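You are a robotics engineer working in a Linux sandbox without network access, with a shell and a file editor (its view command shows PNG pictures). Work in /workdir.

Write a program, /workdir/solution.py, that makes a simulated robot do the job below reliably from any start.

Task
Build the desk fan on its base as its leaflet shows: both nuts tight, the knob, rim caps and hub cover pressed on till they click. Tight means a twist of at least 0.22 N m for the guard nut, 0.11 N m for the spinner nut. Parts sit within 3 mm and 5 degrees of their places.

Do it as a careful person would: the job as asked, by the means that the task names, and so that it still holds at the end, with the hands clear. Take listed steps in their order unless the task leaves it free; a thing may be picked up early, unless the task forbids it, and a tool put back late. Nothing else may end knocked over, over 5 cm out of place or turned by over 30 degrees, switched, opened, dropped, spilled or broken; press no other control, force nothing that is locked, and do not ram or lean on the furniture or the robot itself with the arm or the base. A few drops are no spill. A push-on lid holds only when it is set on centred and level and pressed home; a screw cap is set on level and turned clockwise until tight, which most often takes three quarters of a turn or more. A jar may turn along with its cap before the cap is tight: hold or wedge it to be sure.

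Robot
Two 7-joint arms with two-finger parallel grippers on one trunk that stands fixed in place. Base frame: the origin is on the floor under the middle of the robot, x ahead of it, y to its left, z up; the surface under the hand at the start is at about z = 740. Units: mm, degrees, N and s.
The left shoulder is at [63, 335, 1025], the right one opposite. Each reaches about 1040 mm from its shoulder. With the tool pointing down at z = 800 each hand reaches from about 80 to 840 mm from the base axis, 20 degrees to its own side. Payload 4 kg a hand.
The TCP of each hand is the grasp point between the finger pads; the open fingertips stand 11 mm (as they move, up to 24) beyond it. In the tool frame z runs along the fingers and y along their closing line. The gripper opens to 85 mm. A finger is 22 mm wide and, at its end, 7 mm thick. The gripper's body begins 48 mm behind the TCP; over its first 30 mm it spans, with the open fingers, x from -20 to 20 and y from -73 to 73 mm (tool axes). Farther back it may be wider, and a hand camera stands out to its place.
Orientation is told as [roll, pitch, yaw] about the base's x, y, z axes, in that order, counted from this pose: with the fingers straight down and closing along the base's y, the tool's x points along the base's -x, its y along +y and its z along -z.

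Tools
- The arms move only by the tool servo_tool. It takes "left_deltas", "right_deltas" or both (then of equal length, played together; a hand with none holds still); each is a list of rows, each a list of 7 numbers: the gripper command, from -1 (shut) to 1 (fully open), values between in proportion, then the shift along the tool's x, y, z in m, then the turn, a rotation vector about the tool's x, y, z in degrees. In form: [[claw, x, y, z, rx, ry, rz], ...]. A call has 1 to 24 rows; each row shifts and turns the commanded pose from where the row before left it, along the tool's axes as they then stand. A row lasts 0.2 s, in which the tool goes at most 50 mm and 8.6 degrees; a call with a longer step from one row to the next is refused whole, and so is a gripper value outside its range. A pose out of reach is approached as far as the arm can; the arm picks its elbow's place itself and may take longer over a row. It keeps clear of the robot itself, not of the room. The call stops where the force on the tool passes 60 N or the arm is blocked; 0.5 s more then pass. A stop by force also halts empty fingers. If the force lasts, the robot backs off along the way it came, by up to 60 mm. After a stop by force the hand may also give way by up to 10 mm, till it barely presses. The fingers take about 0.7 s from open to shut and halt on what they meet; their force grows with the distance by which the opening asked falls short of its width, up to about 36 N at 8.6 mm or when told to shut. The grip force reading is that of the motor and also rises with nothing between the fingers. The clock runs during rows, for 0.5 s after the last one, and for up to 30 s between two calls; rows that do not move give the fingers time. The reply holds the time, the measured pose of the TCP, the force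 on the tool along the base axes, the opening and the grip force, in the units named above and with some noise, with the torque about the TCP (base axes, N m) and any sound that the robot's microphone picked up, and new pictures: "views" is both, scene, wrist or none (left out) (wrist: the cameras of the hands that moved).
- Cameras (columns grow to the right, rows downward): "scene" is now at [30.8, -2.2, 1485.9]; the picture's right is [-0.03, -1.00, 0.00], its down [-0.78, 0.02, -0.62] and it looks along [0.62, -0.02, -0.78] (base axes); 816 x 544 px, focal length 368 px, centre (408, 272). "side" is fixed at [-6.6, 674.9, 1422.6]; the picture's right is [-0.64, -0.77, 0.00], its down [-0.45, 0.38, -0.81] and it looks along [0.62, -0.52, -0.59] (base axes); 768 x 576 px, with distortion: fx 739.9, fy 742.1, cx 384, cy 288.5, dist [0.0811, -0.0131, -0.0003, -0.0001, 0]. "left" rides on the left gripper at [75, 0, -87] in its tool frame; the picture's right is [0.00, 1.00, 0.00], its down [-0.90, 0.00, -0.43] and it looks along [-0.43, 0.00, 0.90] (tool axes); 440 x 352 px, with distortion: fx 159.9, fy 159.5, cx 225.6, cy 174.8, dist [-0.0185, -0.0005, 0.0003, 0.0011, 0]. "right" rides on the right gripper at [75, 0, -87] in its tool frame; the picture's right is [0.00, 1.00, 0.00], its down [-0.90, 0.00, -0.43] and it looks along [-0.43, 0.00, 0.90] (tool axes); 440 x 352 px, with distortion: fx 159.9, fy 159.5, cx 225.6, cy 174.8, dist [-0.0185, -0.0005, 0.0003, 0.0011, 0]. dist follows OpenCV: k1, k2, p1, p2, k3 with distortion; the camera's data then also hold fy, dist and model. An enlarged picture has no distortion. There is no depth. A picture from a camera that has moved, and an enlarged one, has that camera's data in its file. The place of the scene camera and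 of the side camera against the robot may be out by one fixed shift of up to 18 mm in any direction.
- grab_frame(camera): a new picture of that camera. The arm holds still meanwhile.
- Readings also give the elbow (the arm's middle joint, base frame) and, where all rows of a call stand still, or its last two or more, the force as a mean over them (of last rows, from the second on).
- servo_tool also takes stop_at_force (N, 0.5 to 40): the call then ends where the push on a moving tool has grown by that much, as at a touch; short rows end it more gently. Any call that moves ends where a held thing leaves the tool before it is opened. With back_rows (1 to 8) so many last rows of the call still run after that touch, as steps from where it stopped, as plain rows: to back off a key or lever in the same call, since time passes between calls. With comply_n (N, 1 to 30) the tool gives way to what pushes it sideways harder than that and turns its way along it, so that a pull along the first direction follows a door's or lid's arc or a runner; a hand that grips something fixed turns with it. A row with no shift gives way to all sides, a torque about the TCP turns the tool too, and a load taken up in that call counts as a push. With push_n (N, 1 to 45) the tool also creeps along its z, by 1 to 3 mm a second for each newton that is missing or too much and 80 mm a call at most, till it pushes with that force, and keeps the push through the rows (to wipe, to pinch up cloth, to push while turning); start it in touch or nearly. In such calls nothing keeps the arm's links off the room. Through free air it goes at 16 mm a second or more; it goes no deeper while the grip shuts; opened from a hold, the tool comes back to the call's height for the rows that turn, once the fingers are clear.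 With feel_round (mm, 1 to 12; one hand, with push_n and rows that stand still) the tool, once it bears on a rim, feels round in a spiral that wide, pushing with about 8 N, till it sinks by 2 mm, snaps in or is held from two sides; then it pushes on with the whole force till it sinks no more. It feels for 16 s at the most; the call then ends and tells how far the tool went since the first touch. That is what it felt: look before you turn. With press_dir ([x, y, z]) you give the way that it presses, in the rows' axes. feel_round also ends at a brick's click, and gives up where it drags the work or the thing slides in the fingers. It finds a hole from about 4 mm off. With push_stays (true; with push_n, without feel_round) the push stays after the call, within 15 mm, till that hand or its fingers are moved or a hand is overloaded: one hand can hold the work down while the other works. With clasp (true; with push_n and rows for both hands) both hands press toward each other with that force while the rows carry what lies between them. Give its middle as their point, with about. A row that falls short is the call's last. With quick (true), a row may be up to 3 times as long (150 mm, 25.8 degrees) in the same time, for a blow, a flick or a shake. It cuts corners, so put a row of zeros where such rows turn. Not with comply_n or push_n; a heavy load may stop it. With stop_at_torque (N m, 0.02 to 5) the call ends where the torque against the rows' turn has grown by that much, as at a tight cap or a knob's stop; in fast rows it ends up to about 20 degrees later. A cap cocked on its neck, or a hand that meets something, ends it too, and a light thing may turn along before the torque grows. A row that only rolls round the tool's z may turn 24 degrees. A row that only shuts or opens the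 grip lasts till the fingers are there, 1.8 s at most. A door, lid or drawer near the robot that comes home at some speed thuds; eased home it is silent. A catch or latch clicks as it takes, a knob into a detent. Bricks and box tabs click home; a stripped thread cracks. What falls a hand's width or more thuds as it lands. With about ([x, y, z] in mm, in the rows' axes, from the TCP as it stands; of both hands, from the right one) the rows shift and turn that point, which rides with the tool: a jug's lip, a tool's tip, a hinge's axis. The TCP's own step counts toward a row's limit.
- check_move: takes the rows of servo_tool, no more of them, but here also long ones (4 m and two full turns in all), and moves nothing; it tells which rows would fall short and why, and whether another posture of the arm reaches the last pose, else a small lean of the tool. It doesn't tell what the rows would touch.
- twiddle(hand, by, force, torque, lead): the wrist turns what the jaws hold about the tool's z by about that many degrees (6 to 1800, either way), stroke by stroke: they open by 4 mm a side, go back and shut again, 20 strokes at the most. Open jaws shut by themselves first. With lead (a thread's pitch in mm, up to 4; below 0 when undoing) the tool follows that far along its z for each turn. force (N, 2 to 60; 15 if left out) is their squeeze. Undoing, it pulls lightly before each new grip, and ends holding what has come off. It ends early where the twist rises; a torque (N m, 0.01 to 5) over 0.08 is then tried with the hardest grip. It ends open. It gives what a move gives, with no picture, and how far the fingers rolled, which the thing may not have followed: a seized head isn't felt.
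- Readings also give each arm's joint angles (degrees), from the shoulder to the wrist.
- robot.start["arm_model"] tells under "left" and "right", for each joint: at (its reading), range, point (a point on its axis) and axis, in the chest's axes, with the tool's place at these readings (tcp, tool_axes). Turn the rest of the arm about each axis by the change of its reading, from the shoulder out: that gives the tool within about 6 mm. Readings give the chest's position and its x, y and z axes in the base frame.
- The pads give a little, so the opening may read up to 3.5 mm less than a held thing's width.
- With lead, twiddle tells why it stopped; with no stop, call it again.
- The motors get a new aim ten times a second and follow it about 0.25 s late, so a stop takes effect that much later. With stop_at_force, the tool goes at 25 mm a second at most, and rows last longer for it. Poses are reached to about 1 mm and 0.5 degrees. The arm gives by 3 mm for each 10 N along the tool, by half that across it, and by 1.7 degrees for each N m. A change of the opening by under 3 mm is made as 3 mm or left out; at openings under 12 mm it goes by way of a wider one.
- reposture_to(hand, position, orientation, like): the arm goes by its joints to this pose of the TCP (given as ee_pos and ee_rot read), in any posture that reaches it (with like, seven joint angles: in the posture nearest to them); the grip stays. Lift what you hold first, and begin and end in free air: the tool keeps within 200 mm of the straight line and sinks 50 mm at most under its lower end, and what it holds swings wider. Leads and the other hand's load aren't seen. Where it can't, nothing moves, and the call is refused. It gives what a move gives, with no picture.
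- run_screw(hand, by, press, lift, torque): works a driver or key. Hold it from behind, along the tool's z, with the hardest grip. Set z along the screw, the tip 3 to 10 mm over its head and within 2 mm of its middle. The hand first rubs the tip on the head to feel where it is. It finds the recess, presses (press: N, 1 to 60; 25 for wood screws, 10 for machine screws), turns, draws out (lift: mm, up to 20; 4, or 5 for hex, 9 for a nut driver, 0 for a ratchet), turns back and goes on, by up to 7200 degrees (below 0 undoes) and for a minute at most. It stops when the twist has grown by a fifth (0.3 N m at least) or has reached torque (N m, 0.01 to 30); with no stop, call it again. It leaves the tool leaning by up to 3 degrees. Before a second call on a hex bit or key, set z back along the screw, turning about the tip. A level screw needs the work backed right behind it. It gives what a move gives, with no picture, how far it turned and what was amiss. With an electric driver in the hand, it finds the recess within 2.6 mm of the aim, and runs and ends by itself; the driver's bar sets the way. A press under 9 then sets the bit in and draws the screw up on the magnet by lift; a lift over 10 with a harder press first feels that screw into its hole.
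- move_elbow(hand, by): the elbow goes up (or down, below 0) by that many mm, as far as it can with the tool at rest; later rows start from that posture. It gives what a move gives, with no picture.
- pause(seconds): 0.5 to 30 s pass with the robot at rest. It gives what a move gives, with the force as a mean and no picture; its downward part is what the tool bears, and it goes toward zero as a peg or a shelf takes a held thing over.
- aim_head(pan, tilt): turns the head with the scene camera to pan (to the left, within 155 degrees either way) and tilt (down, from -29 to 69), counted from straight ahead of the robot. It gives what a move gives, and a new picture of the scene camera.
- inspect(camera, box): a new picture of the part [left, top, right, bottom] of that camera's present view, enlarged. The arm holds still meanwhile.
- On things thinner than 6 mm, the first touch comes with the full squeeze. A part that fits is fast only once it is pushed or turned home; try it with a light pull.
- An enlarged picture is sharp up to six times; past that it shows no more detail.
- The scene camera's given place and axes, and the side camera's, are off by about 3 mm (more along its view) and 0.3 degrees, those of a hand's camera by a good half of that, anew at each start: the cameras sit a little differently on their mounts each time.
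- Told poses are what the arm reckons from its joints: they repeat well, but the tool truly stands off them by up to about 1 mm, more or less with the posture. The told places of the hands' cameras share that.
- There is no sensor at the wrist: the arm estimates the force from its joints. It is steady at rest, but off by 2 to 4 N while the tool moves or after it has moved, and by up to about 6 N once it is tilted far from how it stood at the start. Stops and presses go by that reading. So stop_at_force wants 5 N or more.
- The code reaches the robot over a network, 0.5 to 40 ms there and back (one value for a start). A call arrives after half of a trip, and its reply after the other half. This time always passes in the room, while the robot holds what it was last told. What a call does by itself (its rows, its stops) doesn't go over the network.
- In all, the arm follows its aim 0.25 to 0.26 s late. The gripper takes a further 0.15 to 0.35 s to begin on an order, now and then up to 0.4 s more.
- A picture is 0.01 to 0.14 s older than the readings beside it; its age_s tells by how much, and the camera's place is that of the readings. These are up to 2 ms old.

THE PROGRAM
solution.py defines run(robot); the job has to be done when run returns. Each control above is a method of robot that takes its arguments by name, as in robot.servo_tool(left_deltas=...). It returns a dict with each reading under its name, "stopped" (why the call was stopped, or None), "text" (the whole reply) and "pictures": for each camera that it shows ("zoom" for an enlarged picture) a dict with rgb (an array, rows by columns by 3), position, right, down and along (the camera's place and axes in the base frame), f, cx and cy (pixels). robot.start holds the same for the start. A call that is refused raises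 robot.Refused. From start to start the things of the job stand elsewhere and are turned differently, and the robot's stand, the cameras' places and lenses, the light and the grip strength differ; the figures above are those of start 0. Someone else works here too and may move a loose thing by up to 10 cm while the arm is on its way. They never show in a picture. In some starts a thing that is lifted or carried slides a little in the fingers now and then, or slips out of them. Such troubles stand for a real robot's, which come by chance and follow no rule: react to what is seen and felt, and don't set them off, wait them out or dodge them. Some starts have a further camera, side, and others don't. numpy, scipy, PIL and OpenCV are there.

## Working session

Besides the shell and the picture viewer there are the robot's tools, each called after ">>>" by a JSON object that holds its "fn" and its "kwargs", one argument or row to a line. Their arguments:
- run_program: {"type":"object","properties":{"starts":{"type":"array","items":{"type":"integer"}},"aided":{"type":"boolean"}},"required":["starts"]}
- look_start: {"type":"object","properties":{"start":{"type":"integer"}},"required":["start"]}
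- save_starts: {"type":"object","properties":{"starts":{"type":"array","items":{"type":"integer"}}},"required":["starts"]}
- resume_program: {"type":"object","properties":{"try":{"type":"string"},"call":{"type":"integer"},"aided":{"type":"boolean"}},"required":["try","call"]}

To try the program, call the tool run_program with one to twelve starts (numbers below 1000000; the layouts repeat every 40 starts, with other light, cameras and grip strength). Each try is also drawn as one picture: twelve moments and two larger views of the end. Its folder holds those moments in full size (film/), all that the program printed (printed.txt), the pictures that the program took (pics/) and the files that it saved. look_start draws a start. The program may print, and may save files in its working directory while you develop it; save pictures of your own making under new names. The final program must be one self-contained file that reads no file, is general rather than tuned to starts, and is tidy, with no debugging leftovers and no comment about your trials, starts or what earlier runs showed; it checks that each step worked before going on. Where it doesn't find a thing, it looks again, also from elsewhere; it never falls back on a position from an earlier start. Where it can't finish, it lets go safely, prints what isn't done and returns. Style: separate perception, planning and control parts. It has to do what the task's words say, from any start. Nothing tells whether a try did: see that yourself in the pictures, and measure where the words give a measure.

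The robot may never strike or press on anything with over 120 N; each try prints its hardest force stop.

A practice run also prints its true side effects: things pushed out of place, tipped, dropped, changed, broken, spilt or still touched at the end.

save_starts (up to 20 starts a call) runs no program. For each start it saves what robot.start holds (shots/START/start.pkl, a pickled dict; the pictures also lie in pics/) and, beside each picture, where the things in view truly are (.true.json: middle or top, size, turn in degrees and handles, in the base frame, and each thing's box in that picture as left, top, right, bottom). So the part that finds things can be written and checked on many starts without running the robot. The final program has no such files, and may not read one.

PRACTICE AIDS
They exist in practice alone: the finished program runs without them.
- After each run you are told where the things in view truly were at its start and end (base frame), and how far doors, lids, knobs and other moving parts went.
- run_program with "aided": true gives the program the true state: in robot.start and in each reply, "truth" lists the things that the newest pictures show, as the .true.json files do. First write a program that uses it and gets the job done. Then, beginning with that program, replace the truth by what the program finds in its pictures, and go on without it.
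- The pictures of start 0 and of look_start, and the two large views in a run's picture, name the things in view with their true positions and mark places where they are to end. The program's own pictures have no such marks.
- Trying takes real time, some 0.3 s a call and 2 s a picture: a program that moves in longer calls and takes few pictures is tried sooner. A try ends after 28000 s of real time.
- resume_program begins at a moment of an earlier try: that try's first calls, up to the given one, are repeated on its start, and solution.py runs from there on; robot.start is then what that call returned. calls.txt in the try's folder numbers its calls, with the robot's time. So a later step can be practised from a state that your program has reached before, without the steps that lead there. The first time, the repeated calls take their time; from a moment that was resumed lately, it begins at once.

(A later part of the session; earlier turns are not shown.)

```bash
cd /workdir && cat src/g_plan.py
```

```text
# ============================================================================
# Planning: the leaflet's steps, what stands where, and how the hands take things
# ============================================================================

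REST_Z, TRAVEL_Z, HOVER_Z = 1090.0, 985.0, 840.0
FINGER_ROOM = 11.0
FLATTEST_LEAN = 70.0
CRAMPED = 300.0                                  # the wrist keeps this far from the shoulder
CROWDED = 20.0                                   # the cost of a hand that touches something


class Step:
    """One part onto its host. Heights are those of the part's foot over the table: where it
    meets the fan, where it has surely entered, where it comes to rest, and where it is once
    pressed or screwed home."""

    def __init__(self, part, host, mouth, sunk, rest, home=None, at=(0, 0, 0), torque=None):
        self.part, self.host, self.at, self.torque = part, host, np.array(at, float), torque
        self.mouth, self.sunk, self.rest, self.home = mouth, sunk, rest, home or rest
        self.clicks = home is not None and torque is None


LEAFLET = [
    Step(KNOB, BASE, 40, 35, 29, home=28.3, at=SPINDLE),
    Step(REAR_GUARD, BASE, 157, 102, 100.2),
    Step(GUARD_NUT, BASE, 157, 113.5, 110, home=104.2, torque=0.45),
    Step(PROPELLER, BASE, 157, 131, 121),
    Step(SPINNER, BASE, 157, 154.9, 153, home=147, torque=0.22),
    Step(DOME, REAR_GUARD, 163, 146, 136.2),
    *[Step(RIM_CAP, REAR_GUARD, 152, 147.5, 143, home=142.2, at=heading(a) * PEG_CIRCLE)
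      for a in PEG_ANGLES],
    Step(HUB_COVER, DOME, 183, 177, 171.3, home=170.3),
]


class Thing:
    """A part and where it is."""

    def __init__(self, part, pose):
        self.part, self.pose = part, pose


class World:
    """The table, the loose things on it, and the fan with the parts that it has so far."""

    def __init__(self):
        self.table, self.fan = None, None
        self.built, self.loose = [(BASE, Pose())], []
        self.mirages = []                        # where a closer look did not find a part

    def fan_parts(self):
        return [(part, self.fan @ local) for part, local in self.built]

    def plate(self, margin):
        """Points on the table round the base's plate."""
        corners = [np.r_[corner, 0] + heading(a) * (30 + margin)
                   for corner in PLATE_CORNERS for a in range(0, 360, 30)]
        sides = [(x, side * (61.5 + margin), 0) for x in (0, 31, 62) for side in (1, -1)]
        return self.fan(corners + sides)

    def fan_bounds(self, margin):
        """Points round the fan, to frame a picture."""
        return np.concatenate([self.plate(margin), self.fan([[0, 0, BASE.height + margin]]),
                               *(part.bounds(pose, margin) for part, pose in self.fan_parts()[1:])])

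    def parts(self, but=None):
        return self.fan_parts() + [(t.part, t.pose) for t in self.loose if t is not but]

    def loose_ones(self, part):
        return [thing for thing in self.loose if thing.part.upright is part]

    def stands_level(self, thing):
        part, pose = thing.part, thing.pose
        return not (part.fallen or pose.tilt > 3 or pose.p[2] > RIM_Z
                    or self.table.on_edge(part, pose.p))

    def is_wedged(self, thing):
        """A plug that stands level across a tray's rim is caught on it."""
        part, pose = thing.part, thing.pose
        return bool(part.socket) and pose.tilt < 3 and self.table.on_edge(part, pose.p)

    def seat(self, step, height):
        """The pose of a step's part, at this height over the table."""
        host = self.fan @ next(local for part, local in self.built if part is step.host)
        return Pose.level(np.r_[host(step.at)[:2], TABLE_Z + height], host.yaw + bearing(step.at))

    def heights(self, points, parts):
        """The top of whatever stands on the table at these points."""
        heights = self.table.height(points)
        for part, pose in parts:
            near = np.linalg.norm(points[:, :2] - pose.p[:2], axis=1) < part.radius + 5
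            if near.any():
                eye = pose.p + 1e5 * UP
                rays = unit(points[near] - eye)
                tops = eye[2] + first_hit(eye, rays, [(part.cover, pose)])[0] * rays[:, 2]
                heights[near] = np.maximum(heights[near], tops)
        return heights

    def relief(self):
        """The heights of the known parts by cell of the plan, without their thin pieces."""
        points = plan_points(TABLE_Z)
        heights = self.heights(points.reshape(-1, 3), self.parts()).reshape(points.shape[:2])
        heights = ndimage.grey_opening(heights, 5)
        return np.where((RIM_Z < heights) & (heights < CLUTTER_Z), heights, 0)


def hand_hull(width, margin):
    """Points under each piece of a hand that opens round something so wide, in the tool frame."""
    tip, half = fingertip(width), width / 2
    back = half + FINGER_ROOM / 2
    sheets = [(-38, 38, -38, 38, -75), (58, 102, -20, 20, -75), (30, 78, -47, 47, -138),
              (-46, 46, -46, 46, -170), (-50, 50, -50, 50, -240), (-60, 60, -60, 60, -310),
              (-20, 20, -back - 42, back + 42, tip - 52)]
    for reach, thick, z in ((11, 7, tip), (14, 15, tip - 18), (15, 27, tip - 34)):
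        sheets += [(-reach, reach, half + margin, back + thick, z),
                   (-reach, reach, -back - thick, -half - margin, z)]
    return np.array([[(x, y, z + (0.5 if z == tip else margin))
                      for x in np.linspace(x0 - margin, x1 + margin, 7)
                      for y in np.linspace(y0 - margin, y1 + margin, 7)]
                     for x0, x1, y0, y1, z in sheets])


def crowding(world, parts, tools, width):
    """For each tool pose, a cost that grows as the hand comes near other things."""
    costs = np.zeros(len(tools))
    for margin, weight in ((0, CROWDED), (3, 4), (9, 1)):
        hull = hand_hull(width, margin)
        points = np.array([tool(hull) for tool in tools])
        hits = (world.heights(points.reshape(-1, 3), parts).reshape(points.shape[:3])
                > points[..., 2])
        costs += weight * (hits.any(2) + 2 * hits.mean(2)).sum(1)
    return costs


class Reach:
    """Where an arm can put its tool, from the robot's model of it."""

    def __init__(self, model, chest):
        joints = np.array(model["point"])
        self.shoulder = chest + joints[1]
        self.length = np.linalg.norm(joints[[3, 5]] - joints[[1, 3]], axis=1).sum() - 19
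        self.hand = np.linalg.norm(model["tcp"] - joints[5])

    def outward(self, point):
        return unit((point - self.shoulder) * [1, 1, 0])

    def distance(self, point):
        return float(np.linalg.norm((point - self.shoulder)[:2]))

    def shortfall(self, tool):
        """How much nearer to the shoulder the wrist would have to be."""
        wrist = tool([0, 0, -self.hand])
        level = np.sqrt(max(self.length ** 2 - (wrist - self.shoulder)[2] ** 2, 0))
        return max(self.distance(wrist) - level, 0.0)

    def awkwardness(self, tool):
        """How far the wrist is out of reach, or too near to the shoulder."""
        nearness = np.linalg.norm(tool([0, 0, -self.hand]) - self.shoulder)
        return self.shortfall(tool) + max(CRAMPED - nearness, 0)

    def drawn_in(self, tool):
        return tool.shifted(-self.outward(tool.p) * self.shortfall(tool))

    def over(self, point, z, roll=0.0, yaw=None):
        """Fingers down over a point, at a yaw or this far from the middle of the wrist's range."""
        yaw = bearing(self.outward(point)) + 180 + roll if yaw is None else yaw
        return self.drawn_in(tool_pose([*point[:2], z], yaw))

    def above(self, tool, z):
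        """The pose at another height. A hand that lies almost level points down there."""
        if tool.tilt < 190 - FLATTEST_LEAN:
            return self.over(tool.p, z, yaw=yaw_and_tilt(tool)[0])
        return self.drawn_in(Pose([*tool.p[:2], z], tool.R))

    def elbow_up(self, point):
        """Roughly the first six joints' angles with the elbow on top and the tool over a point."""
        return [-bearing(self.outward(point)), 15.0, 0.0, 90.0, 0.0, 75.0]

    def leant(self, tool, pivot):
        """The pose, with the wrist leant toward the shoulder about a pivot till it is in reach."""
        axis = np.cross(self.outward(tool.p), UP)
        for angle in np.arange(0, 30.1, 1.0):
            swing = turn(axis * angle)
            leant = Pose(pivot + swing @ (tool.p - pivot) + UP * 0.2 * angle, swing @ tool.R)
            if not self.shortfall(leant):
                break
        return leant

    def strain(self, tool):
        """A cost for a pose out of reach, or near the end of the last joint's range."""
        roll = abs(wrap(bearing(tool.R[:, 0]) - bearing(self.outward(tool.p))))
        return 5 * self.awkwardness(tool) + roll / 120 + max(roll - 135, 0) ** 2 / 40


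def _best_grip(world, reach, thing, offset, leans):
    """Of the grips with this offset and these leans, the best and its cost."""
    part, pose = thing.part, thing.pose
    holds = part.holds or [Pose.level((0, 0, 0), yaw) for yaw in range(0, 360, 10)]
    over_rim = RIM_Z + 1.5 - pose.p[2]
    tips = [part.tips] + ([over_rim] if part.tips < over_rim < part.height - 3 else [])
    tools, costs = [], []
    for height, hold, lean in itertools.product(tips, holds, leans):
        slope = np.sin(np.radians(lean))
        between = pose(hold.p + UP * (height + 11 * abs(slope) - offset * slope))
        tool = tool_pose(between, pose.yaw + hold.yaw, lean)
        tool = reach.leant(tool @ Pose((offset, 0, -fingertip(part.width))), between)
        askew = abs(tool.R[:, 1] @ pose.R[:, 2]) * max(part.width, 30)
        sag = 3 * abs(tool.R[:, 0] @ pose.R[:, 0]) * (part is BASE)
        wrong_end = abs(hold.yaw) / 30 * (part is part.upright.lying)
        tools.append(tool)
        costs.append(reach.strain(tool) + 3 * askew + 40 * (1 + tool.R[2, 2]) + sag + wrong_end
                     + height - part.tips)
    others = [(other, at) for other, at in world.parts(but=thing)
              if other is not BASE or part is not BASE]
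    costs += crowding(world, others, tools, part.width)
    return tools[costs.argmin()], costs.min()


def plan_grip(world, reach, thing, offset=0.0):
    """The tool pose that takes a thing best; its middle lies offset from the pads' middle.

    A fallen plug is taken so that the hand can lean far over with it. The hand also leans
    to get at a plug that stands close to something tall.
    """
    part = thing.part
    lean = -15 if part is part.upright.inverted else 0
    grips = [_best_grip(world, reach, thing, 5.5 if part.fallen else offset, [lean])]
    if part.upright.socket and grips[0][1] > 2 * CROWDED:
        grips.append(_best_grip(world, reach, thing, 0.0, [-35, -20, 20, 35]))
    return min(grips, key=lambda grip: grip[1])[0]


def expected_grasp(tool, thing):
    """A thing's pose in the tool's frame, once the pads have centred and squared it."""
    part, grasp = thing.part, tool.inverse() @ thing.pose
    axis = unit(grasp.R[:, 2] * [1, 0, 1])
    along = grasp.R[:, 0] if part.period else np.array([-1.0, 0.0, 0.0])
    across = unit(np.cross(axis, along))
    foot = grasp.p if part.holds else grasp.p * [1, 0, 1]
    return Pose(foot, np.stack([np.cross(across, axis), across, axis], 1))


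def plan_placing(world, reach, part, grasp, seat, lift=25.0):
    """The turn of a seat at which a held part goes onto it best, and the cost of that."""
    seats = [seat @ Pose.level((0, 0, 0), yaw) for yaw in np.arange(0, 360, part.period or 15)]
    tools = [turned @ grasp.inverse() for turned in seats]
    costs = crowding(world, world.parts(), tools, part.width)
    costs += [reach.strain(tool.shifted(UP * lift)) + reach.distance(tool.p) / 200
              for tool in tools]
    return seat.inverse() @ seats[costs.argmin()], costs.min()


def plan_offset(world, reach, step):
    """A rim cap is held at that edge of the pads which will face the fan."""
    if step.part is not RIM_CAP:
        return 0.0
    height = step.part.tips + fingertip(step.part.width)
    seat = world.seat(step, step.rest)
    return min((4.5, -4.5), key=lambda offset: plan_placing(
        world, reach, step.part, Pose((-offset, 0, height), FINGERS_DOWN), seat)[1])


def plan_lookout(reach, part, grasp, tool, coming_from):
    """A pose high over the seat from which the held part leaves the fan in sight."""
    high = Pose([*tool.p[:2], TRAVEL_Z], tool.R)
    if part.radius < 30:
        return reach.drawn_in(high)
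    sides = (np.sign(grasp.p[1]),) if part.holds else (1, -1)
    aside = [high @ Pose((-30, side * (part.radius + 30), 0)) for side in sides]
    return reach.drawn_in(min(aside, key=lambda pose: np.linalg.norm(pose.p - coming_from)
                              + 10 * reach.awkwardness(pose)))


def plan_press_way(world, reach, step):
    """Down, leant against the arm's own give and toward the shaft, so the fan does not rock."""
    seat = world.seat(step, 0).p
    inward = (world.fan.p - seat) / PEG_CIRCLE * (step.part is RIM_CAP)
    return -UP - 0.1 * reach.outward(seat) + 0.1 * inward


def clear_spots(world, reach, part, near, distances):
    """Places with flat room for a part and a hand, at such distances from the shoulder.

    Those nearest to a point come first.
    """
    ring = np.array([heading(a) * share for a in range(0, 360, 20) for share in (0.4, 0.7, 1)])
    spots = np.array([(x, y, TABLE_Z) for x in range(280, 760, 20) for y in range(-560, 561, 20)])
    around = (spots[:, None] + ring * (part.radius + 35)).reshape(-1, 3)
    heights = world.heights(around, world.parts()).reshape(len(spots), -1)
    away = np.array([reach.distance(spot) for spot in spots])
    costs = (100 * np.ptp(heights, axis=1) + 100 * np.abs(heights[:, 0] - TABLE_Z - 2)
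             + 10 * np.abs(away - np.clip(away, *distances))
             + 10 * np.clip(210 - np.linalg.norm(spots - world.fan.p, axis=1), 0, None)
             + np.linalg.norm((spots - near)[:, :2], axis=1))
    return [np.r_[spot[:2], world.table.ground(spot)] for spot in spots[np.argsort(costs)[:60]]]


def plan_righting(world, reach, part, grasp, near):
    """A tool pose that sets a fallen plug down a quarter turn nearer to upright, and the thing
    that it is then. None where the grasp or the room does not allow that."""
    plug = part.upright
    stance, top = (plug, -grasp.R[:, 0]) if part is plug.lying else (plug.lying, -grasp.R[:, 2])
    lean = np.degrees(np.arctan2(top[0], -top[2])) % 360 - 90 * stance.fallen
    if lean > FLATTEST_LEAN + 26:
        return None
    from_middle = Pose(-grasp(UP * part.height / 2))
    spots = [Pose.level(spot, bearing(reach.outward(spot)) + 180)
             for spot in clear_spots(world, reach, part, near, (540, 680))]
    tools = [tool_pose(spot(UP * stance.height / 2), spot.yaw, min(lean, FLATTEST_LEAN))
             @ from_middle for spot in spots]
    costs = crowding(world, world.parts(), [tool.shifted(UP * 6) for tool in tools], part.width)
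    best = np.argmin(costs + np.arange(len(costs)) / 10)
    return (tools[best], Thing(stance, spots[best])) if costs[best] < 2 * CROWDED else None


def plan_setting_down(world, reach, part, grasp, near):
    """A tool pose that sets a held part down in the clear, and the thing that it is then."""
    righting = part.fallen and plan_righting(world, reach, part, grasp, near)
    if righting:
        return righting
    spot = Pose(clear_spots(world, reach, part, near, (320, 640))[0])
    if part is part.upright.lying:
        across = bearing(reach.outward(spot.p)) + 90
        spot = Pose.level(spot.p, across)
    else:
        spot = spot @ plan_placing(world, reach, part, grasp, spot)[0]
    return spot @ grasp.inverse(), Thing(part, spot)


def plan_base_shift(world, reaches):
    """A shift over free table that brings the base well within the reach of both hands."""
    snug, roomy, wide = (world.plate(margin) for margin in (3, 8, 25))
    loose = [(thing.part, thing.pose) for thing in world.loose]
    shifts = [np.array([x, y, 0.0]) for x in range(0, -330, -10) for y in range(-100, 101, 10)]

    def cost(shift):
        shaft = world.fan.p + shift
        way = np.concatenate([snug + share * shift for share in np.linspace(0.1, 1, 10)])
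        on_the_way = world.heights(way, loose)
        return (30 * ((on_the_way > TABLE_Z) & (on_the_way < CLUTTER_Z)).sum()
                + 200 * (world.heights(roomy + shift, loose) != TABLE_Z).sum()
                + 20 * (~world.table.area[plan_cells(wide + shift)]).sum()
                + sum(2 * max(reach.distance(shaft) - 580, 0) for reach in reaches)
                + sum(2 * max(190 - np.linalg.norm((pose.p - shaft)[:2]), 0) for _, pose in loose)
                + 0.1 * np.linalg.norm(shift) + 10 * shift.any())

    return min(shifts, key=cost)


def _best_rest(world, reach, rests, work):
    """The tool pose whose shut fingertips bear best on a spot, clear of the other hand.

    rests: the choices as (spot, yaw, lean, roll, cost). work: the other hand works over this point.
    """
    tools = [tool_pose(spot, yaw, lean) @ Pose((0, 0, -fingertip(0)), turn(UP * roll))
             for spot, yaw, lean, roll, _ in rests]
    costs = crowding(world, world.parts(), [tool.shifted(UP * 14) for tool in tools], 0)
    hull = hand_hull(0, 0).reshape(-1, 3)
    for index, tool in enumerate(tools):
        off = tool(hull) - work
        swept = (np.linalg.norm(off[:, :2], axis=1) < 125) & (off[:, 2] > 0)
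        costs[index] += 5 * reach.awkwardness(tool) + swept.sum() + rests[index][-1]
    return tools[costs.argmin()]


def plan_steadying(world, reach):
    """A leant pose that bears on the base's plate, under the guard."""
    side = np.sign(world.fan.inverse()(reach.shoulder)[1])
    spot = world.fan([100, side * 41, 28.2])
    rests = [(spot, world.fan.yaw + side * (90 - swing), lean, roll,
              abs(roll) / 60 + abs(swing - 15) / 30)
             for swing in range(-15, 46, 15) for lean in (40, 50) for roll in (0, 60, -60, 90, -90)]
    return _best_rest(world, reach, rests, world.fan.p + UP * 160)


def plan_tray_hold(world, reach, thing, grip):
    """A leant pose that bears on a tray's floor, close to a thing that the other hand grips."""
    floor, middle = grown(world.table.trays, -14), np.r_[thing.pose.p[:2], TRAY_Z]
    spots = {way: middle + heading(way) * 70 for way in range(0, 360, 10)}
    rests = [(spot, way + swing, 42, roll, abs(swing) / 15 + 1000 * (not floor[plan_cells(spot)]))
             for way, spot in spots.items() for swing in (-30, 0, 30) for roll in (0, 90, -90)]
    return _best_rest(world, reach, rests, grip([35, 0, -40]))
```

```bash
cd /workdir && cat src/h_control.py
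```

```text
# ============================================================================
# Control: the robot's tools behind a small interface
# ============================================================================

ROW_SHIFT, ROW_TURN, ROW_ROLL, MAX_ROWS = 45.0, 8.0, 22.0, 24
GENTLY = 12.0                                    # mm a row, near things
STROKE_ROWS = 11
STROKE_FEED = STROKE_ROWS * ROW_ROLL / 360       # the threads have a pitch of 1 mm
TOUCH = 7.0


class Trouble(Exception):
    """A step did not go as it should."""


def row_motion(row):
    """The motion that a row asks for. The robot takes rows to 0.1 mm and 0.01 degrees."""
    return Pose(1000 * np.array(row[1:4]), turn(row[4:]))


class Link:
    """The robot with its newest readings, and the count of the clicks that it has heard."""

    def __init__(self, robot):
        self.robot, self.reading, self.clicks = robot, dict(robot.start), 0

    def call(self, tool, **arguments):
        try:
            reply = getattr(self.robot, tool)(**arguments)
        except self.robot.Refused as refusal:
            raise Trouble(f"{tool} was refused: {refusal}") from None
        self.reading.update(reply)
        self.clicks += any(word in str(reply.get("heard")) for word in ("snap", "click"))
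        return reply


class Camera:
    """One camera: takes enlarged pictures of places in the room."""

    def __init__(self, link, name):
        self.link, self.name = link, name
        self.whole = link.robot.start["pictures"][name]
        self.mount, self.gains = Pose(), np.ones(3)

    def pose(self):
        return camera_pose(self.whole)

    def screens(self):
        return []

    def view(self, picture):
        return View(picture, self.mount, self.gains, self.screens())

    def look(self, points=None):
        """A view that just holds these points, or all that the camera sees."""
        size = np.array(self.whole["rgb"].shape[1::-1])
        low, high = np.zeros(2), size.astype(float)
        if points is not None:
            local = (self.pose() @ self.mount).inverse()(points)
            pixels = (local[:, :2] / np.maximum(local[:, 2:], 10) * self.whole["f"]
                      + [self.whole["cx"], self.whole["cy"]])
            pixels = np.clip(pixels, 0, size)
            span = size * np.clip((np.ptp(pixels, axis=0) / size).max(), 1 / 6, 1)
            low = np.clip((pixels.min(0) + pixels.max(0) - span) / 2, 0, size - span)
            high = low + span
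        box = [int(round(v)) for v in (*low, *high)]
        return self.view(self.link.call("inspect", camera=self.name, box=box)["pictures"]["zoom"])


class HeadCamera(Camera):

    def aim(self, pan, tilt):
        self.whole = self.link.call("aim_head", pan=pan, tilt=tilt)["pictures"]["scene"]


class HandCamera(Camera):

    def __init__(self, link, arm):
        super().__init__(link, arm.side)
        self.arm = arm
        self.in_tool = arm.pose.inverse() @ camera_pose(self.whole)

    def pose(self):
        return self.arm.pose @ self.in_tool

    def screens(self):
        return [(hand_solids(self.arm.opening), self.arm.pose)]


class Arm:
    """One arm: straight moves of its tool, its gripper, and its camera."""

    def __init__(self, link, side):
        self.link, self.side = link, side
        model = link.robot.start["arm_model"][side]
        self.reach = Reach(model, np.array(link.reading["chest position"]))
        self.wrist_sense = -np.sign(np.dot(model["axis"][6], model["tool_axes"][2]))
        self.claw, self.aim = 1.0, self.pose
        self.held, self.grasp = None, None
        self.camera = HandCamera(link, self)

    def read(self, name):
        return np.array(self.link.reading[f"{self.side}_{name}"], float)

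    @property
    def pose(self):
        attitude = Rotation.from_euler("xyz", self.read("ee_rot"), degrees=True).as_matrix()
        return Pose(self.read("ee_pos"), attitude @ FINGERS_DOWN)

    @property
    def opening(self):
        return float(self.read("gripper_width"))

    @property
    def push(self):
        return float(self.read("wrist_force")[2])

    @property
    def wrist(self):
        """The last joint's angle, counted the way the tool's yaw is."""
        return float(self.wrist_sense * self.read("joint angles")[6])

    @property
    def lean(self):
        return 180 - self.aim.tilt

    @property
    def swivel(self):
        """How far the elbow has swung from the top."""
        joints = self.read("joint angles")
        return abs(joints[2]) if joints[1] > 0 else 180.0

    @property
    def is_gripping(self):
        """Whether something keeps the fingers wider than they were told."""
        return self.opening > (self.claw + 1) * 42.5 + 2.0

    def holds(self, part):
        return abs(self.opening - part.width) < 2.0

    def _yaw_change(self, target):
        """The way round to the target's yaw that keeps the last joint within its range."""
        change = wrap(yaw_and_tilt(target)[0] - yaw_and_tilt(self.aim)[0])
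        outward = self.reach.outward
        swing = wrap(bearing(outward(target.p)) - bearing(outward(self.aim.p)))
        if abs(change) < 10 and abs(swing) < 10:
            return change
        return min((change - 360, change, change + 360), key=lambda c: abs(self.wrist + c - swing))

    def rows_to(self, target, step=ROW_SHIFT):
        start = self.aim
        (yaw, tilt), (_, end_tilt) = yaw_and_tilt(start), yaw_and_tilt(target)
        change = self._yaw_change(target)
        count = int(np.ceil(max(np.linalg.norm(target.p - start.p) / step, 1e-3,
                                (abs(change) + np.linalg.norm(end_tilt - tilt)) / ROW_TURN)))
        rows, before = [], start
        for share in np.arange(1, count + 1) / count:
            pose = Pose(start.p + share * (target.p - start.p),
                        turn(tilt + share * (end_tilt - tilt)) @ turn(UP * (yaw + share * change))
                        @ FINGERS_DOWN)
            change_in_tool = before.inverse() @ pose
            rows.append([self.claw, *np.round(change_in_tool.p / 1000, 4),
                         *np.round(rotvec_of(change_in_tool.R), 2)])
            before = before @ row_motion(rows[-1])
        return rows

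    def play(self, rows, **options):
        """Runs rows; gives the reason for a stop, or None."""
        for first in range(0, len(rows), MAX_ROWS):
            batch = [[float(v) for v in row] for row in rows[first:first + MAX_ROWS]]
            reply = self.link.call("servo_tool", **{f"{self.side}_deltas": batch}, **options)
            if reply["stopped"]:
                self.aim = self.pose
                return reply["stopped"]
            for row in batch:
                self.aim = self.aim @ row_motion(row)
        return None

    def still(self, count=1):
        return [[self.claw, 0, 0, 0, 0, 0, 0]] * count

    def move(self, target, step=ROW_SHIFT):
        """A move through free air that has to arrive, with whatever the hand holds.

        Each arrival also draws the aim toward the reading, so that the two do not drift apart.
        """
        for _ in range(3):
            stopped = self.play(self.rows_to(target, step) + self.still())
            if stopped:
                raise Trouble(f"the {self.side} arm was stopped: {stopped}")
            if self.held and not self.is_gripping:
                raise Trouble(f"the {self.held.name} has left the fingers")
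            miss = np.r_[self.pose.p - target.p, rotvec_of(self.pose.R @ target.R.T)]
            arrived = np.linalg.norm(miss[:3]) < 1.6 and np.linalg.norm(miss[3:]) < 1.0
            self.aim = self.aim.nudged(miss * (0.4 if arrived else 0.9))
            if arrived:
                return
        if np.linalg.norm(miss[:3]) > 4 or np.linalg.norm(miss[3:]) > 2:
            raise Trouble(f"the {self.side} arm does not reach {target.p.round()}")

    def rise(self, z=TRAVEL_Z, step=ROW_SHIFT):
        if self.aim.p[2] < z - 1:
            self.move(self.reach.above(self.aim, z), step)

    def is_over(self, target):
        return (np.linalg.norm((target.p - self.aim.p)[:2]) < 20
                and abs(self._yaw_change(target)) < 15)

    def travel(self, target):
        """Up, across over everything on the table, and down to the target."""
        if not self.is_over(target):
            self.rise()
            if self.swivel > 80 and self.lean < 2:
                self.right_elbow()
            if target.p[2] < TRAVEL_Z - 1:
                self.move(self.reach.above(target, TRAVEL_Z))
        self.move(target, GENTLY if target.p[2] < TRAVEL_Z - 1 else ROW_SHIFT)

    def right_elbow(self):
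        """High up, brings the elbow back on top: swung far round, it limits the reach."""
        self.rise(REST_Z)
        like = self.reach.elbow_up(self.aim.p) + [float(self.read("joint angles")[6])]
        try:
            self.link.call("reposture_to", hand=self.side, position=self.read("ee_pos").tolist(),
                           orientation=self.read("ee_rot").tolist(), like=like)
        except Trouble:
            self.link.call("move_elbow", hand=self.side, by=200)
        self.aim = self.pose

    def park(self):
        rest = self.reach.over(np.array([400, 480 * np.sign(self.reach.shoulder[1]), 0]), REST_Z)
        if np.linalg.norm(self.aim.p - rest.p) > 5:
            self.travel(rest)
            if self.swivel > 25:
                self.right_elbow()

    def feel(self, target, force=TOUCH, step=4.0):
        """Moves toward the target till something is touched; tells whether it was."""
        return self.play(self.rows_to(target, step), stop_at_force=force) is not None

    def lower(self, target, forces, low_enough, step=4.0):
        """Feels down to the target. Stopped above a height, it goes on with the next force."""
        for force in forces:
            touched = self.feel(target, force, step)
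            if not touched or self.pose.p[2] < low_enough:
                break
        return touched

    def is_caught(self):
        """Eases off and pulls lightly: tells whether the held part is fast on something."""
        self.play(self.rows_to(self.pose.shifted(UP * 2.5), 2.5) + self.still())
        start = self.aim
        if not self.feel(start.shifted(UP * 10), 6, step=1.5):
            return False
        self.play(self.rows_to(start, 2.5))
        return True

    def pull_free(self):
        """A long, steady pull on a held part that sticks. It is let go if it does not come."""
        start = self.aim
        for _ in range(30):
            risen = min(self.pose.p[2] - start.p[2], 10)
            self.play(self.rows_to(start.shifted(UP * (risen + 10)), 2) + self.still(15))
            if self.pose.p[2] > start.p[2] + 17:
                return
        self.play(self.rows_to(start, 2))
        self.let_go(self.held)
        raise Trouble("a part does not come off the tray")

    def _push_down(self, rows, force, **options):
        self.play(self.still(rows), push_n=force, press_dir=(-UP @ self.aim.R).tolist(), **options)
        self.aim = self.pose

    def bear_down(self, force):
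        """Pushes straight down, and keeps that up while the other hand works."""
        self._push_down(8, force, push_stays=True)

    def feel_round(self):
        """With the held part on the brink of its seat, feels round till it sinks."""
        self._push_down(2, 8, feel_round=3)

    def set_opening(self, opening):
        """The opening that the fingers take with the next rows."""
        self.claw = float(np.clip(opening / 42.5 - 1, -1, 1))

    def grip(self, opening):
        self.set_opening(opening)
        self.play(self.still())

    def let_go(self, part):
        self.held = None
        self.grip(part.width + FINGER_ROOM)

    def stroke_yaw(self):
        """The yaw from which a stroke stays in the middle of the last joint's range."""
        return yaw_and_tilt(self.aim)[0] + STROKE_ROWS * ROW_ROLL / 2 - self.wrist

    def stroke(self, width, feed):
        """A light grip turns a nut clockwise and follows it down; the open jaws turn back."""
        sinks = np.diff(np.round(np.linspace(0, feed, STROKE_ROWS + 1) / 1000, 4))
        self.set_opening(width - 3)
        rows = self.still() + [[self.claw, 0, 0, sink, 0, 0, ROW_ROLL] for sink in sinks]
        self.set_opening(width + FINGER_ROOM)
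        rows += self.still() + [[self.claw, 0, 0, 0, 0, 0, -ROW_ROLL]] * STROKE_ROWS
        stopped = self.play(rows)
        if stopped:
            raise Trouble(f"the {self.side} arm was stopped: {stopped}")

    def twiddle(self, by, torque):
        """Turns a nut on with the wrist's own strokes; tells whether it came to a stop."""
        reply = self.link.call("twiddle", hand=self.side, by=by, torque=torque, lead=1.0)
        self.aim = self.pose
        self.set_opening(self.opening)
        return bool(reply["stopped"])
```

```bash
cd /workdir && cat src/a_head.py src/c_parts.py src/f_measure.py
```

```text
"""Builds the desk fan on its base, in the order of its leaflet.

Layout: geometry helpers, the shapes of the parts, perception, planning,
control, and the job itself. Lengths are in mm, angles in degrees, forces in N.
"""
import itertools

import cv2
import numpy as np
from scipy import ndimage
from scipy.spatial.transform import Rotation


# ============================================================================
# Geometry
# ============================================================================

UP = np.array([0.0, 0.0, 1.0])
FINGERS_DOWN = np.diag([-1.0, 1.0, -1.0])


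def unit(v):
    v = np.asarray(v, float)
    return v / np.maximum(np.linalg.norm(v, axis=-1, keepdims=True), 1e-9)


def turn(rotvec):
    return Rotation.from_rotvec(np.asarray(rotvec, float), degrees=True).as_matrix()


def rotvec_of(matrix):
    return Rotation.from_matrix(matrix).as_rotvec(degrees=True)


def wrap(angle, period=360.0):
    return (angle + period / 2) % period - period / 2


def heading(angle):
    return np.array([np.cos(np.radians(angle)), np.sin(np.radians(angle)), 0.0])


def bearing(v):
    return float(np.degrees(np.arctan2(v[1], v[0])))


class Pose:
    """A rigid placement: rotation R, then shift p."""

    def __init__(self, p=(0, 0, 0), R=None):
        self.p = np.array(p, float)
        self.R = np.eye(3) if R is None else np.array(R, float)

    @staticmethod
    def level(p, yaw=0.0):
        return Pose(p, turn(UP * yaw))

    def __matmul__(self, other):
        return Pose(self.p + self.R @ other.p, self.R @ other.R)

    def __call__(self, points):
        return np.asarray(points, float) @ self.R.T + self.p

    def inverse(self):
        return Pose(-self.R.T @ self.p, self.R.T)

    def shifted(self, shift):
        return Pose(self.p + shift, self.R)

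    def nudged(self, step):
        """Shifted by step[:3] and turned about its own origin by step[3:]."""
        return Pose(self.p + step[:3], turn(step[3:]) @ self.R)

    @property
    def yaw(self):
        return bearing(self.R[:, 0])

    @property
    def tilt(self):
        return float(np.degrees(np.arccos(np.clip(self.R[2, 2], -1, 1))))


def tool_pose(point, yaw, lean=0.0):
    """Fingers down, turned by yaw, then leant about their closing line."""
    return Pose(point, turn(UP * yaw) @ turn([0, lean, 0]) @ FINGERS_DOWN)


def yaw_and_tilt(tool):
    """Splits the tool's attitude into a yaw and a following turn about a level axis."""
    axis = np.cross(-UP, tool.R[:, 2])
    tilt = unit(axis) * np.degrees(np.arctan2(np.linalg.norm(axis), -tool.R[2, 2]))
    return bearing((turn(-tilt) @ tool.R @ FINGERS_DOWN)[:, 0]), tilt


class Part:
    """What is known of a part.

    solids: its shape. veil: the space that its fine wires fill. marks: rings by which it is
    spotted from afar (tone, height, inner and outer radius, the share of that tone that rules
    the part out, the share that suits it). period: it looks the same after this turn, 0 if round.
    width: the opening that holds it. tips: the height of the fingertips over its foot.
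    holds: where on it the fingers can close; on its axis if None.

    A plug has a socket in its foot. Once dropped it may be lying or inverted; these stances
    are parts of their own, whose upright is the plug.
    """

    def __init__(self, name, solids, marks, radius, height, width, tips=2.5, period=0.0,
                 veil=(), holds=None):
        self.name, self.solids, self.marks = name, solids, marks
        self.cover = list(solids) + list(veil)
        self.radius, self.height, self.period = radius, height, period
        self.width, self.tips, self.holds = width, tips, holds
        self.tone, self.upright = marks[0][0], self
        self.socket = self.lying = self.inverted = None

    @property
    def fallen(self):
        return self.upright is not self

    def bounds(self, pose, margin=6.0):
        """Points round the part, to frame a picture."""
        return pose([heading(angle) * (self.radius + margin) + UP * z
                     for angle in range(0, 360, 30) for z in (0, self.height)])


def _round_part(name, tone, radius, height, width, bore=0.0, rounding=(1.2, 0.3)):
    outside = (radius + 3, radius + 7, 0.8, 0.35)
    marks = [(tone, height, max(bore + 2, radius - 7), radius - 1.5, 0.45, 0.9),
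             (tone, height, *outside), (tone, 0, *outside),
             (tone, height, 0, bore - 5, 0.9, 0.3) if bore else (tone, 2, 0, radius - 3, 0.45, 0.9)]
    solids = [Tube(tone, radius, 0, height, bore, rounding=rounding)]
    return Part(name, solids, marks, radius, height, width)


def _plug(name, tone, radius, height, width, socket):
    """A plug with its fallen stances. Lying, it has its socket toward +x."""
    plug = _round_part(name, tone, radius, height, width)
    on_side = Turned(plug.solids[0], Pose((height / 2, 0, radius), turn([0, -90, 0])))
    on_top = Turned(plug.solids[0], Pose((0, 0, height), turn([180, 0, 0])))
    plug.lying = Part(name, [on_side], plug.marks, np.hypot(radius, height / 2), 2 * radius, width,
                      tips=max(radius - 7, 2.5), period=180, holds=[Pose(), Pose(R=turn(UP * 180))])
    plug.inverted = Part(name, [on_top], plug.marks, radius, height, width)
    plug.socket, plug.lying.upright, plug.inverted.upright = socket, plug, plug
    return plug


def _veil(radius, z):
    return Tube(NOTHING, radius, z, z + 0.5, sharp=False)


PEG_CIRCLE = 90.0
PEG_ANGLES = (45, 135, 225, 315)
SPINDLE = np.array([105.4, 0.0, 0.0])
PLATE_CORNERS = [(x, y) for x in (-35.3, 97.7) for y in (-31.5, 31.5)]

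BASE = Part(
    "base",
    [Block(WHITE, (96.5, 31.5), 0, 28.2, at=(31.2, 0), rounding=1.5),
     Block(WHITE, (66.5, 61.5), 0, 28.2, at=(31.2, 0), rounding=1.5),
     *[Tube(WHITE, 30, 0, 28.2, at=corner, rounding=1.5) for corner in PLATE_CORNERS],
     Tube(STEEL, 3, 28, 38.5, at=SPINDLE, rounding=2),
     Tube(WHITE, 32.6, 45, 100.3, rounding=2),
     Block(WHITE, (15, 5), 28, 86, at=(0, 43), sharp=False),
     Block(WHITE, (15, 5), 28, 86, at=(0, -43), sharp=False),
     Block(NAVY, (9, 52), 62, 80, sharp=False),
     Block(NAVY, (18.1, 18.1), 100, 101.8, rounding=0.3),
     Tube(NAVY, 13.75, 101.8, 117.6, rounding=1.5),
     Tube(STEEL, 6, 117.6, 121),
     Tube(STEEL, 3, 121, 156.5, rounding=1)],
    [(NAVY, 104, 0, 15, 0.3, 0.9), (WHITE, 100, 26, 31, 0.2, 0.9), (WHITE, 28, 48, 58, 0.2, 0.8)],
    radius=135, height=157, width=27.0, tips=105, period=360)

REAR_GUARD = Part(
    "pegged guard",
    [Tube(NAVY, 81.1, 18, 36, bore=77.9), Wire(NAVY, 47, 2.3, 1), Wire(NAVY, 64, 2.3, 1),
     *[Block(NAVY, (5.75, 30), 0, 4, at=heading(a) * 24.25, yaw=a) for a in (0, 90, 180, 270)],
     *[Block(NAVY, (9, 7.8), 30, 36, at=heading(a) * 89, yaw=a, rounding=0.5) for a in PEG_ANGLES],
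     *[Tube(NAVY, 2.9, 36, 51.3, at=heading(a) * PEG_CIRCLE, rounding=2) for a in PEG_ANGLES]],
    [(NAVY, 27, 77, 82, 0.4, 1), (NAVY, 3, 26, 29, 0.3, 1), (NAVY, 36, 104, 112, 0.9, 0.3)],
    radius=98, height=52, width=4.7, tips=21, period=90, veil=[_veil(78, 0)],
    holds=[Pose.level(heading(a) * 79.4, a + side)
           for a in range(0, 360, 90) for side in (90, -90)])

DOME = Part(
    "domed guard",
    [Tube(WHITE, 81, 0, 16, bore=77.7), Wire(WHITE, 40, 33, 1), Wire(WHITE, 62, 33, 1),
     Tube(WHITE, 21, 32, 34), Tube(WHITE, 14.2, 34, 47, rounding=0.5),
     *[Tube(WHITE, 9.4, 0, 6, 3.5, heading(a) * PEG_CIRCLE, 0.5) for a in PEG_ANGLES]],
    [(WHITE, 14, 77, 81, 0.3, 0.9), (WHITE, 47, 0, 12, 0.4, 1), (WHITE, 8, 106, 114, 0.7, 0.2)],
    radius=100, height=47, width=30.1, tips=36, period=90, veil=[_veil(78, 15), _veil(64, 31)])

PROPELLER = Part(
    "propeller",
    [Tube(AZURE, 18.9, 0, 26, rounding=0.5), Tube(AZURE, 70, 1, 13, sharp=False),
     Tube(NAVY, 3.25, 25.9, 26.1)],
    [(AZURE, 26, 6, 17, 0.3, 1), (AZURE, 8, 40, 62, 0.15, 0.6), (AZURE, 8, 76, 100, 0.4, 0)],
    radius=70, height=26, width=38.1, tips=15.5)
PROPELLER.cover[1] = Tube(NOTHING, 70, 1, 13)    # between its blades, anything may show

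GUARD_NUT = _round_part("guard nut", WHITE, 23.3, 12.6, 45.6, bore=14.4, rounding=(0.5, 0))
KNOB = _plug("knob", NAVY, 13.88, 16, 27.6, socket=3.3)
SPINNER = _plug("spinner nut", ORANGE, 12.96, 15, 25.7, socket=3.3)
RIM_CAP = _plug("rim cap", ORANGE, 7.42, 15, 14.9, socket=3.3)
HUB_COVER = _plug("hub cover", NAVY, 20.97, 17, 41.2, socket=14.5)


def fingertip(opening):
    """How far the fingertips stand beyond the TCP."""
    return float(np.sqrt(57.0 ** 2 - ((opening - 11) / 2) ** 2) - 32.3)


def hand_solids(opening):
    """The gripper in the tool frame as its camera sees it, a little oversize."""
    tip, half = fingertip(opening), opening / 2
    solids = [Block(HAND, (22, 45), -90, -44, sharp=False)]
    for side in (1, -1):
        solids += [
            Block(HAND, (12, 6), tip - 38, tip + 0.7, at=(0, side * (half + 5.3)), sharp=False),
            Block(HAND, (15, 12), tip - 45, tip - 14, at=(0, side * (half + 15)), sharp=False),
            Block(HAND, (21, 35), -80, tip - 40, at=(0, side * (half + 33)), sharp=False)]
    return solids


# ============================================================================
# Perception, measuring: where a part stands, how it is held, how it is seated
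# ============================================================================

LEVEL = (4, 4, 0.05, 0.02, 0.02, 4)
SLIDING = (4, 4, 0.05, 0.02, 0.02, 0.02)
SINKING = (0.05, 0.05, 4, 0.02, 0.02, 0.02)
UPRIGHT = (4, 4, 4, 0.02, 0.02, 0.02)
FREE = (4, 4, 4, 5, 5, 4)
ENOUGH = 0.48                                    # of an outline, to take a part as found
SURELY = 0.6                                     # of it, to take a part as fitted
CLEARLY = 0.08                                   # more of it, to prefer a less likely pose
SOCKET_DARK = 0.2


def turns_of(part, within):
    """The turns to try for a part whose yaw is known within so many degrees."""
    within = min(within, part.period / 2)
    return np.linspace(-within, within, 2 * int(np.ceil(within / 4)) + 1)


def locate(view, model, pose, reach, turns=(0.0,), spread=LEVEL):
    """A level model within reach of a pose, and the share of its outline that is found."""
    pose = slide_to_fit(view, model, pose, reach, turns)
    if reach > 12:
        pose = slide_to_fit(view, model, pose, reach / 5, (-2, 0, 2) if len(turns) > 1 else turns)
    return fit_pose([view], model, pose, spread)


def locate_base(view, pose):
    """The bare base, turned any way, near a spot."""
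    model = Model.of(BASE)
    pose = slide_to_fit(view, model, pose, 8, range(0, 360, 5))
    return max((locate(view, model, Pose.level(pose.p, pose.yaw + turned), 8, turns_of(BASE, 8))
                for turned in (0, 180)), key=lambda fit: fit[1])


def locate_turned(view, model, pose):
    """A model that may have turned any way about its own upright axis."""
    def score(yaw):
        turned = Pose.level(pose.p, yaw)
        outline = Outline(view, model, turned, spacing=8)
        if not len(outline.points):
            return 0.0
        offsets, strength = outline.find(turned, 5)
        return (strength * (np.abs(offsets) < 4)).mean()

    yaw = max(pose.yaw + np.arange(0, 360, 3), key=score)
    unturned, support = fit_pose([view], model, pose, LEVEL)
    return max((unturned, support + CLEARLY),
               *(locate(view, model, Pose.level(pose.p, yaw + quarter), 3, (-2, -1, 0, 1, 2))
                 for quarter in range(0, 360, 90)), key=lambda fit: fit[1])


def socket_darkness(view, plug, end):
    """How much darker a plug's end face is inside its socket's edge than outside, as a log."""
    ring = _ring(1, 0.2)[0]
    inner, outer = (view.sample(view.cues, view.project(end(ring * radius))[None])[0, :, 0]
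                    for radius in (plug.socket - 1.5, plug.socket + 2))
    return float(np.log((outer + 6) / (inner + 6)).mean())


def locate_leaning(view, model, pose, radius):
    """A small round part near a level pose that leans on something with one side."""
    fits = []
    for angle, direction in itertools.product((12, 24), range(0, 360, 45)):
        foot = pose.p + UP * radius * np.sin(np.radians(angle))
        start = slide_to_fit(view, model, Pose(foot, turn(heading(direction) * angle)), 10)
        fits.append(fit_pose([view], model, start, (4, 4, 1, 5, 5, 0.02)))
    return max(fits, key=lambda fit: fit[1])


def locate_loose(view, part, pose, near):
    """A part near a pose on its ground: the part in the stance that it has, its pose, its support.

    A lying plug keeps the way round that it had, unless one of its ends is in plain sight.
    """
    plug = part.upright
    model = Model.of(plug, near)
    standing, support = locate(view, model, pose, 18, turns_of(plug, 45))
    lying, lying_support = pose, 0.0
    if plug.socket:
        lying, lying_support = locate(view, Model.of(plug.lying, near), pose, 18, range(-90, 90, 6))
    if max(support, lying_support) < SURELY and plug.radius < 30 and pose.tilt < 1:
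        leaning, leaning_support = locate_leaning(view, model, standing, plug.radius)
        if leaning_support > SURELY + CLEARLY:
            standing, support = leaning, leaning_support
    if lying_support < support + CLEARLY:
        top = standing @ Pose(UP * plug.height)
        inverted = plug.socket and socket_darkness(view, plug, top) > SOCKET_DARK
        return plug.inverted if inverted else plug, standing, support
    for way in (lying, lying @ Pose(R=turn(UP * 180))):
        end = way @ Pose((plug.height / 2, 0, plug.radius), turn([0, 90, 0]))
        if unit(view.pose.p - end.p) @ end.R[:, 2] > 0.25:
            is_open = any(socket_darkness(view, plug, end @ Pose(UP * out)) > SOCKET_DARK
                          for out in (-1.25, -0.5, 0.25))
            return plug.lying, way @ Pose(R=turn(UP * (0 if is_open else 180))), lying_support
    return plug.lying, lying, lying_support


def locate_held(view, part, pose, near):
    """A part in the fingers. It counts as slid along them only where that shows clearly."""
    model = Model.of(part, near)
    firm, support = locate(view, model, pose, 8, turns_of(part, 8))
    slid, slid_support = fit_pose([view], model, firm, FREE if part.period else UPRIGHT)
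    moved = np.abs(part.bounds(slid, 0) - part.bounds(firm, 0))[:, 2].max()
    gain = slid_support - support - (CLEARLY if part.period else 0)
    if moved > 2.1 and moved * (1 + 8 * gain) > 2.4:
        return slid, slid_support
    return firm, support


def locate_seated(view, part, low, high, near):
    """A part on its seat, between two poses."""
    model = Model.of(part, near)
    if part.period:
        pose, _ = locate(view, model, low, 5, turns_of(part, 6))
        return fit_pose([view], model, pose, FREE)
    starts = [low.shifted(UP * dz) for dz in np.arange(0, high.p[2] - low.p[2] + 1.5, 1.5)]
    pose, _ = max((fit_pose([view], model, start, SINKING) for start in starts),
                  key=lambda fit: fit[1])
    return fit_pose([view], model, pose, SLIDING)
```

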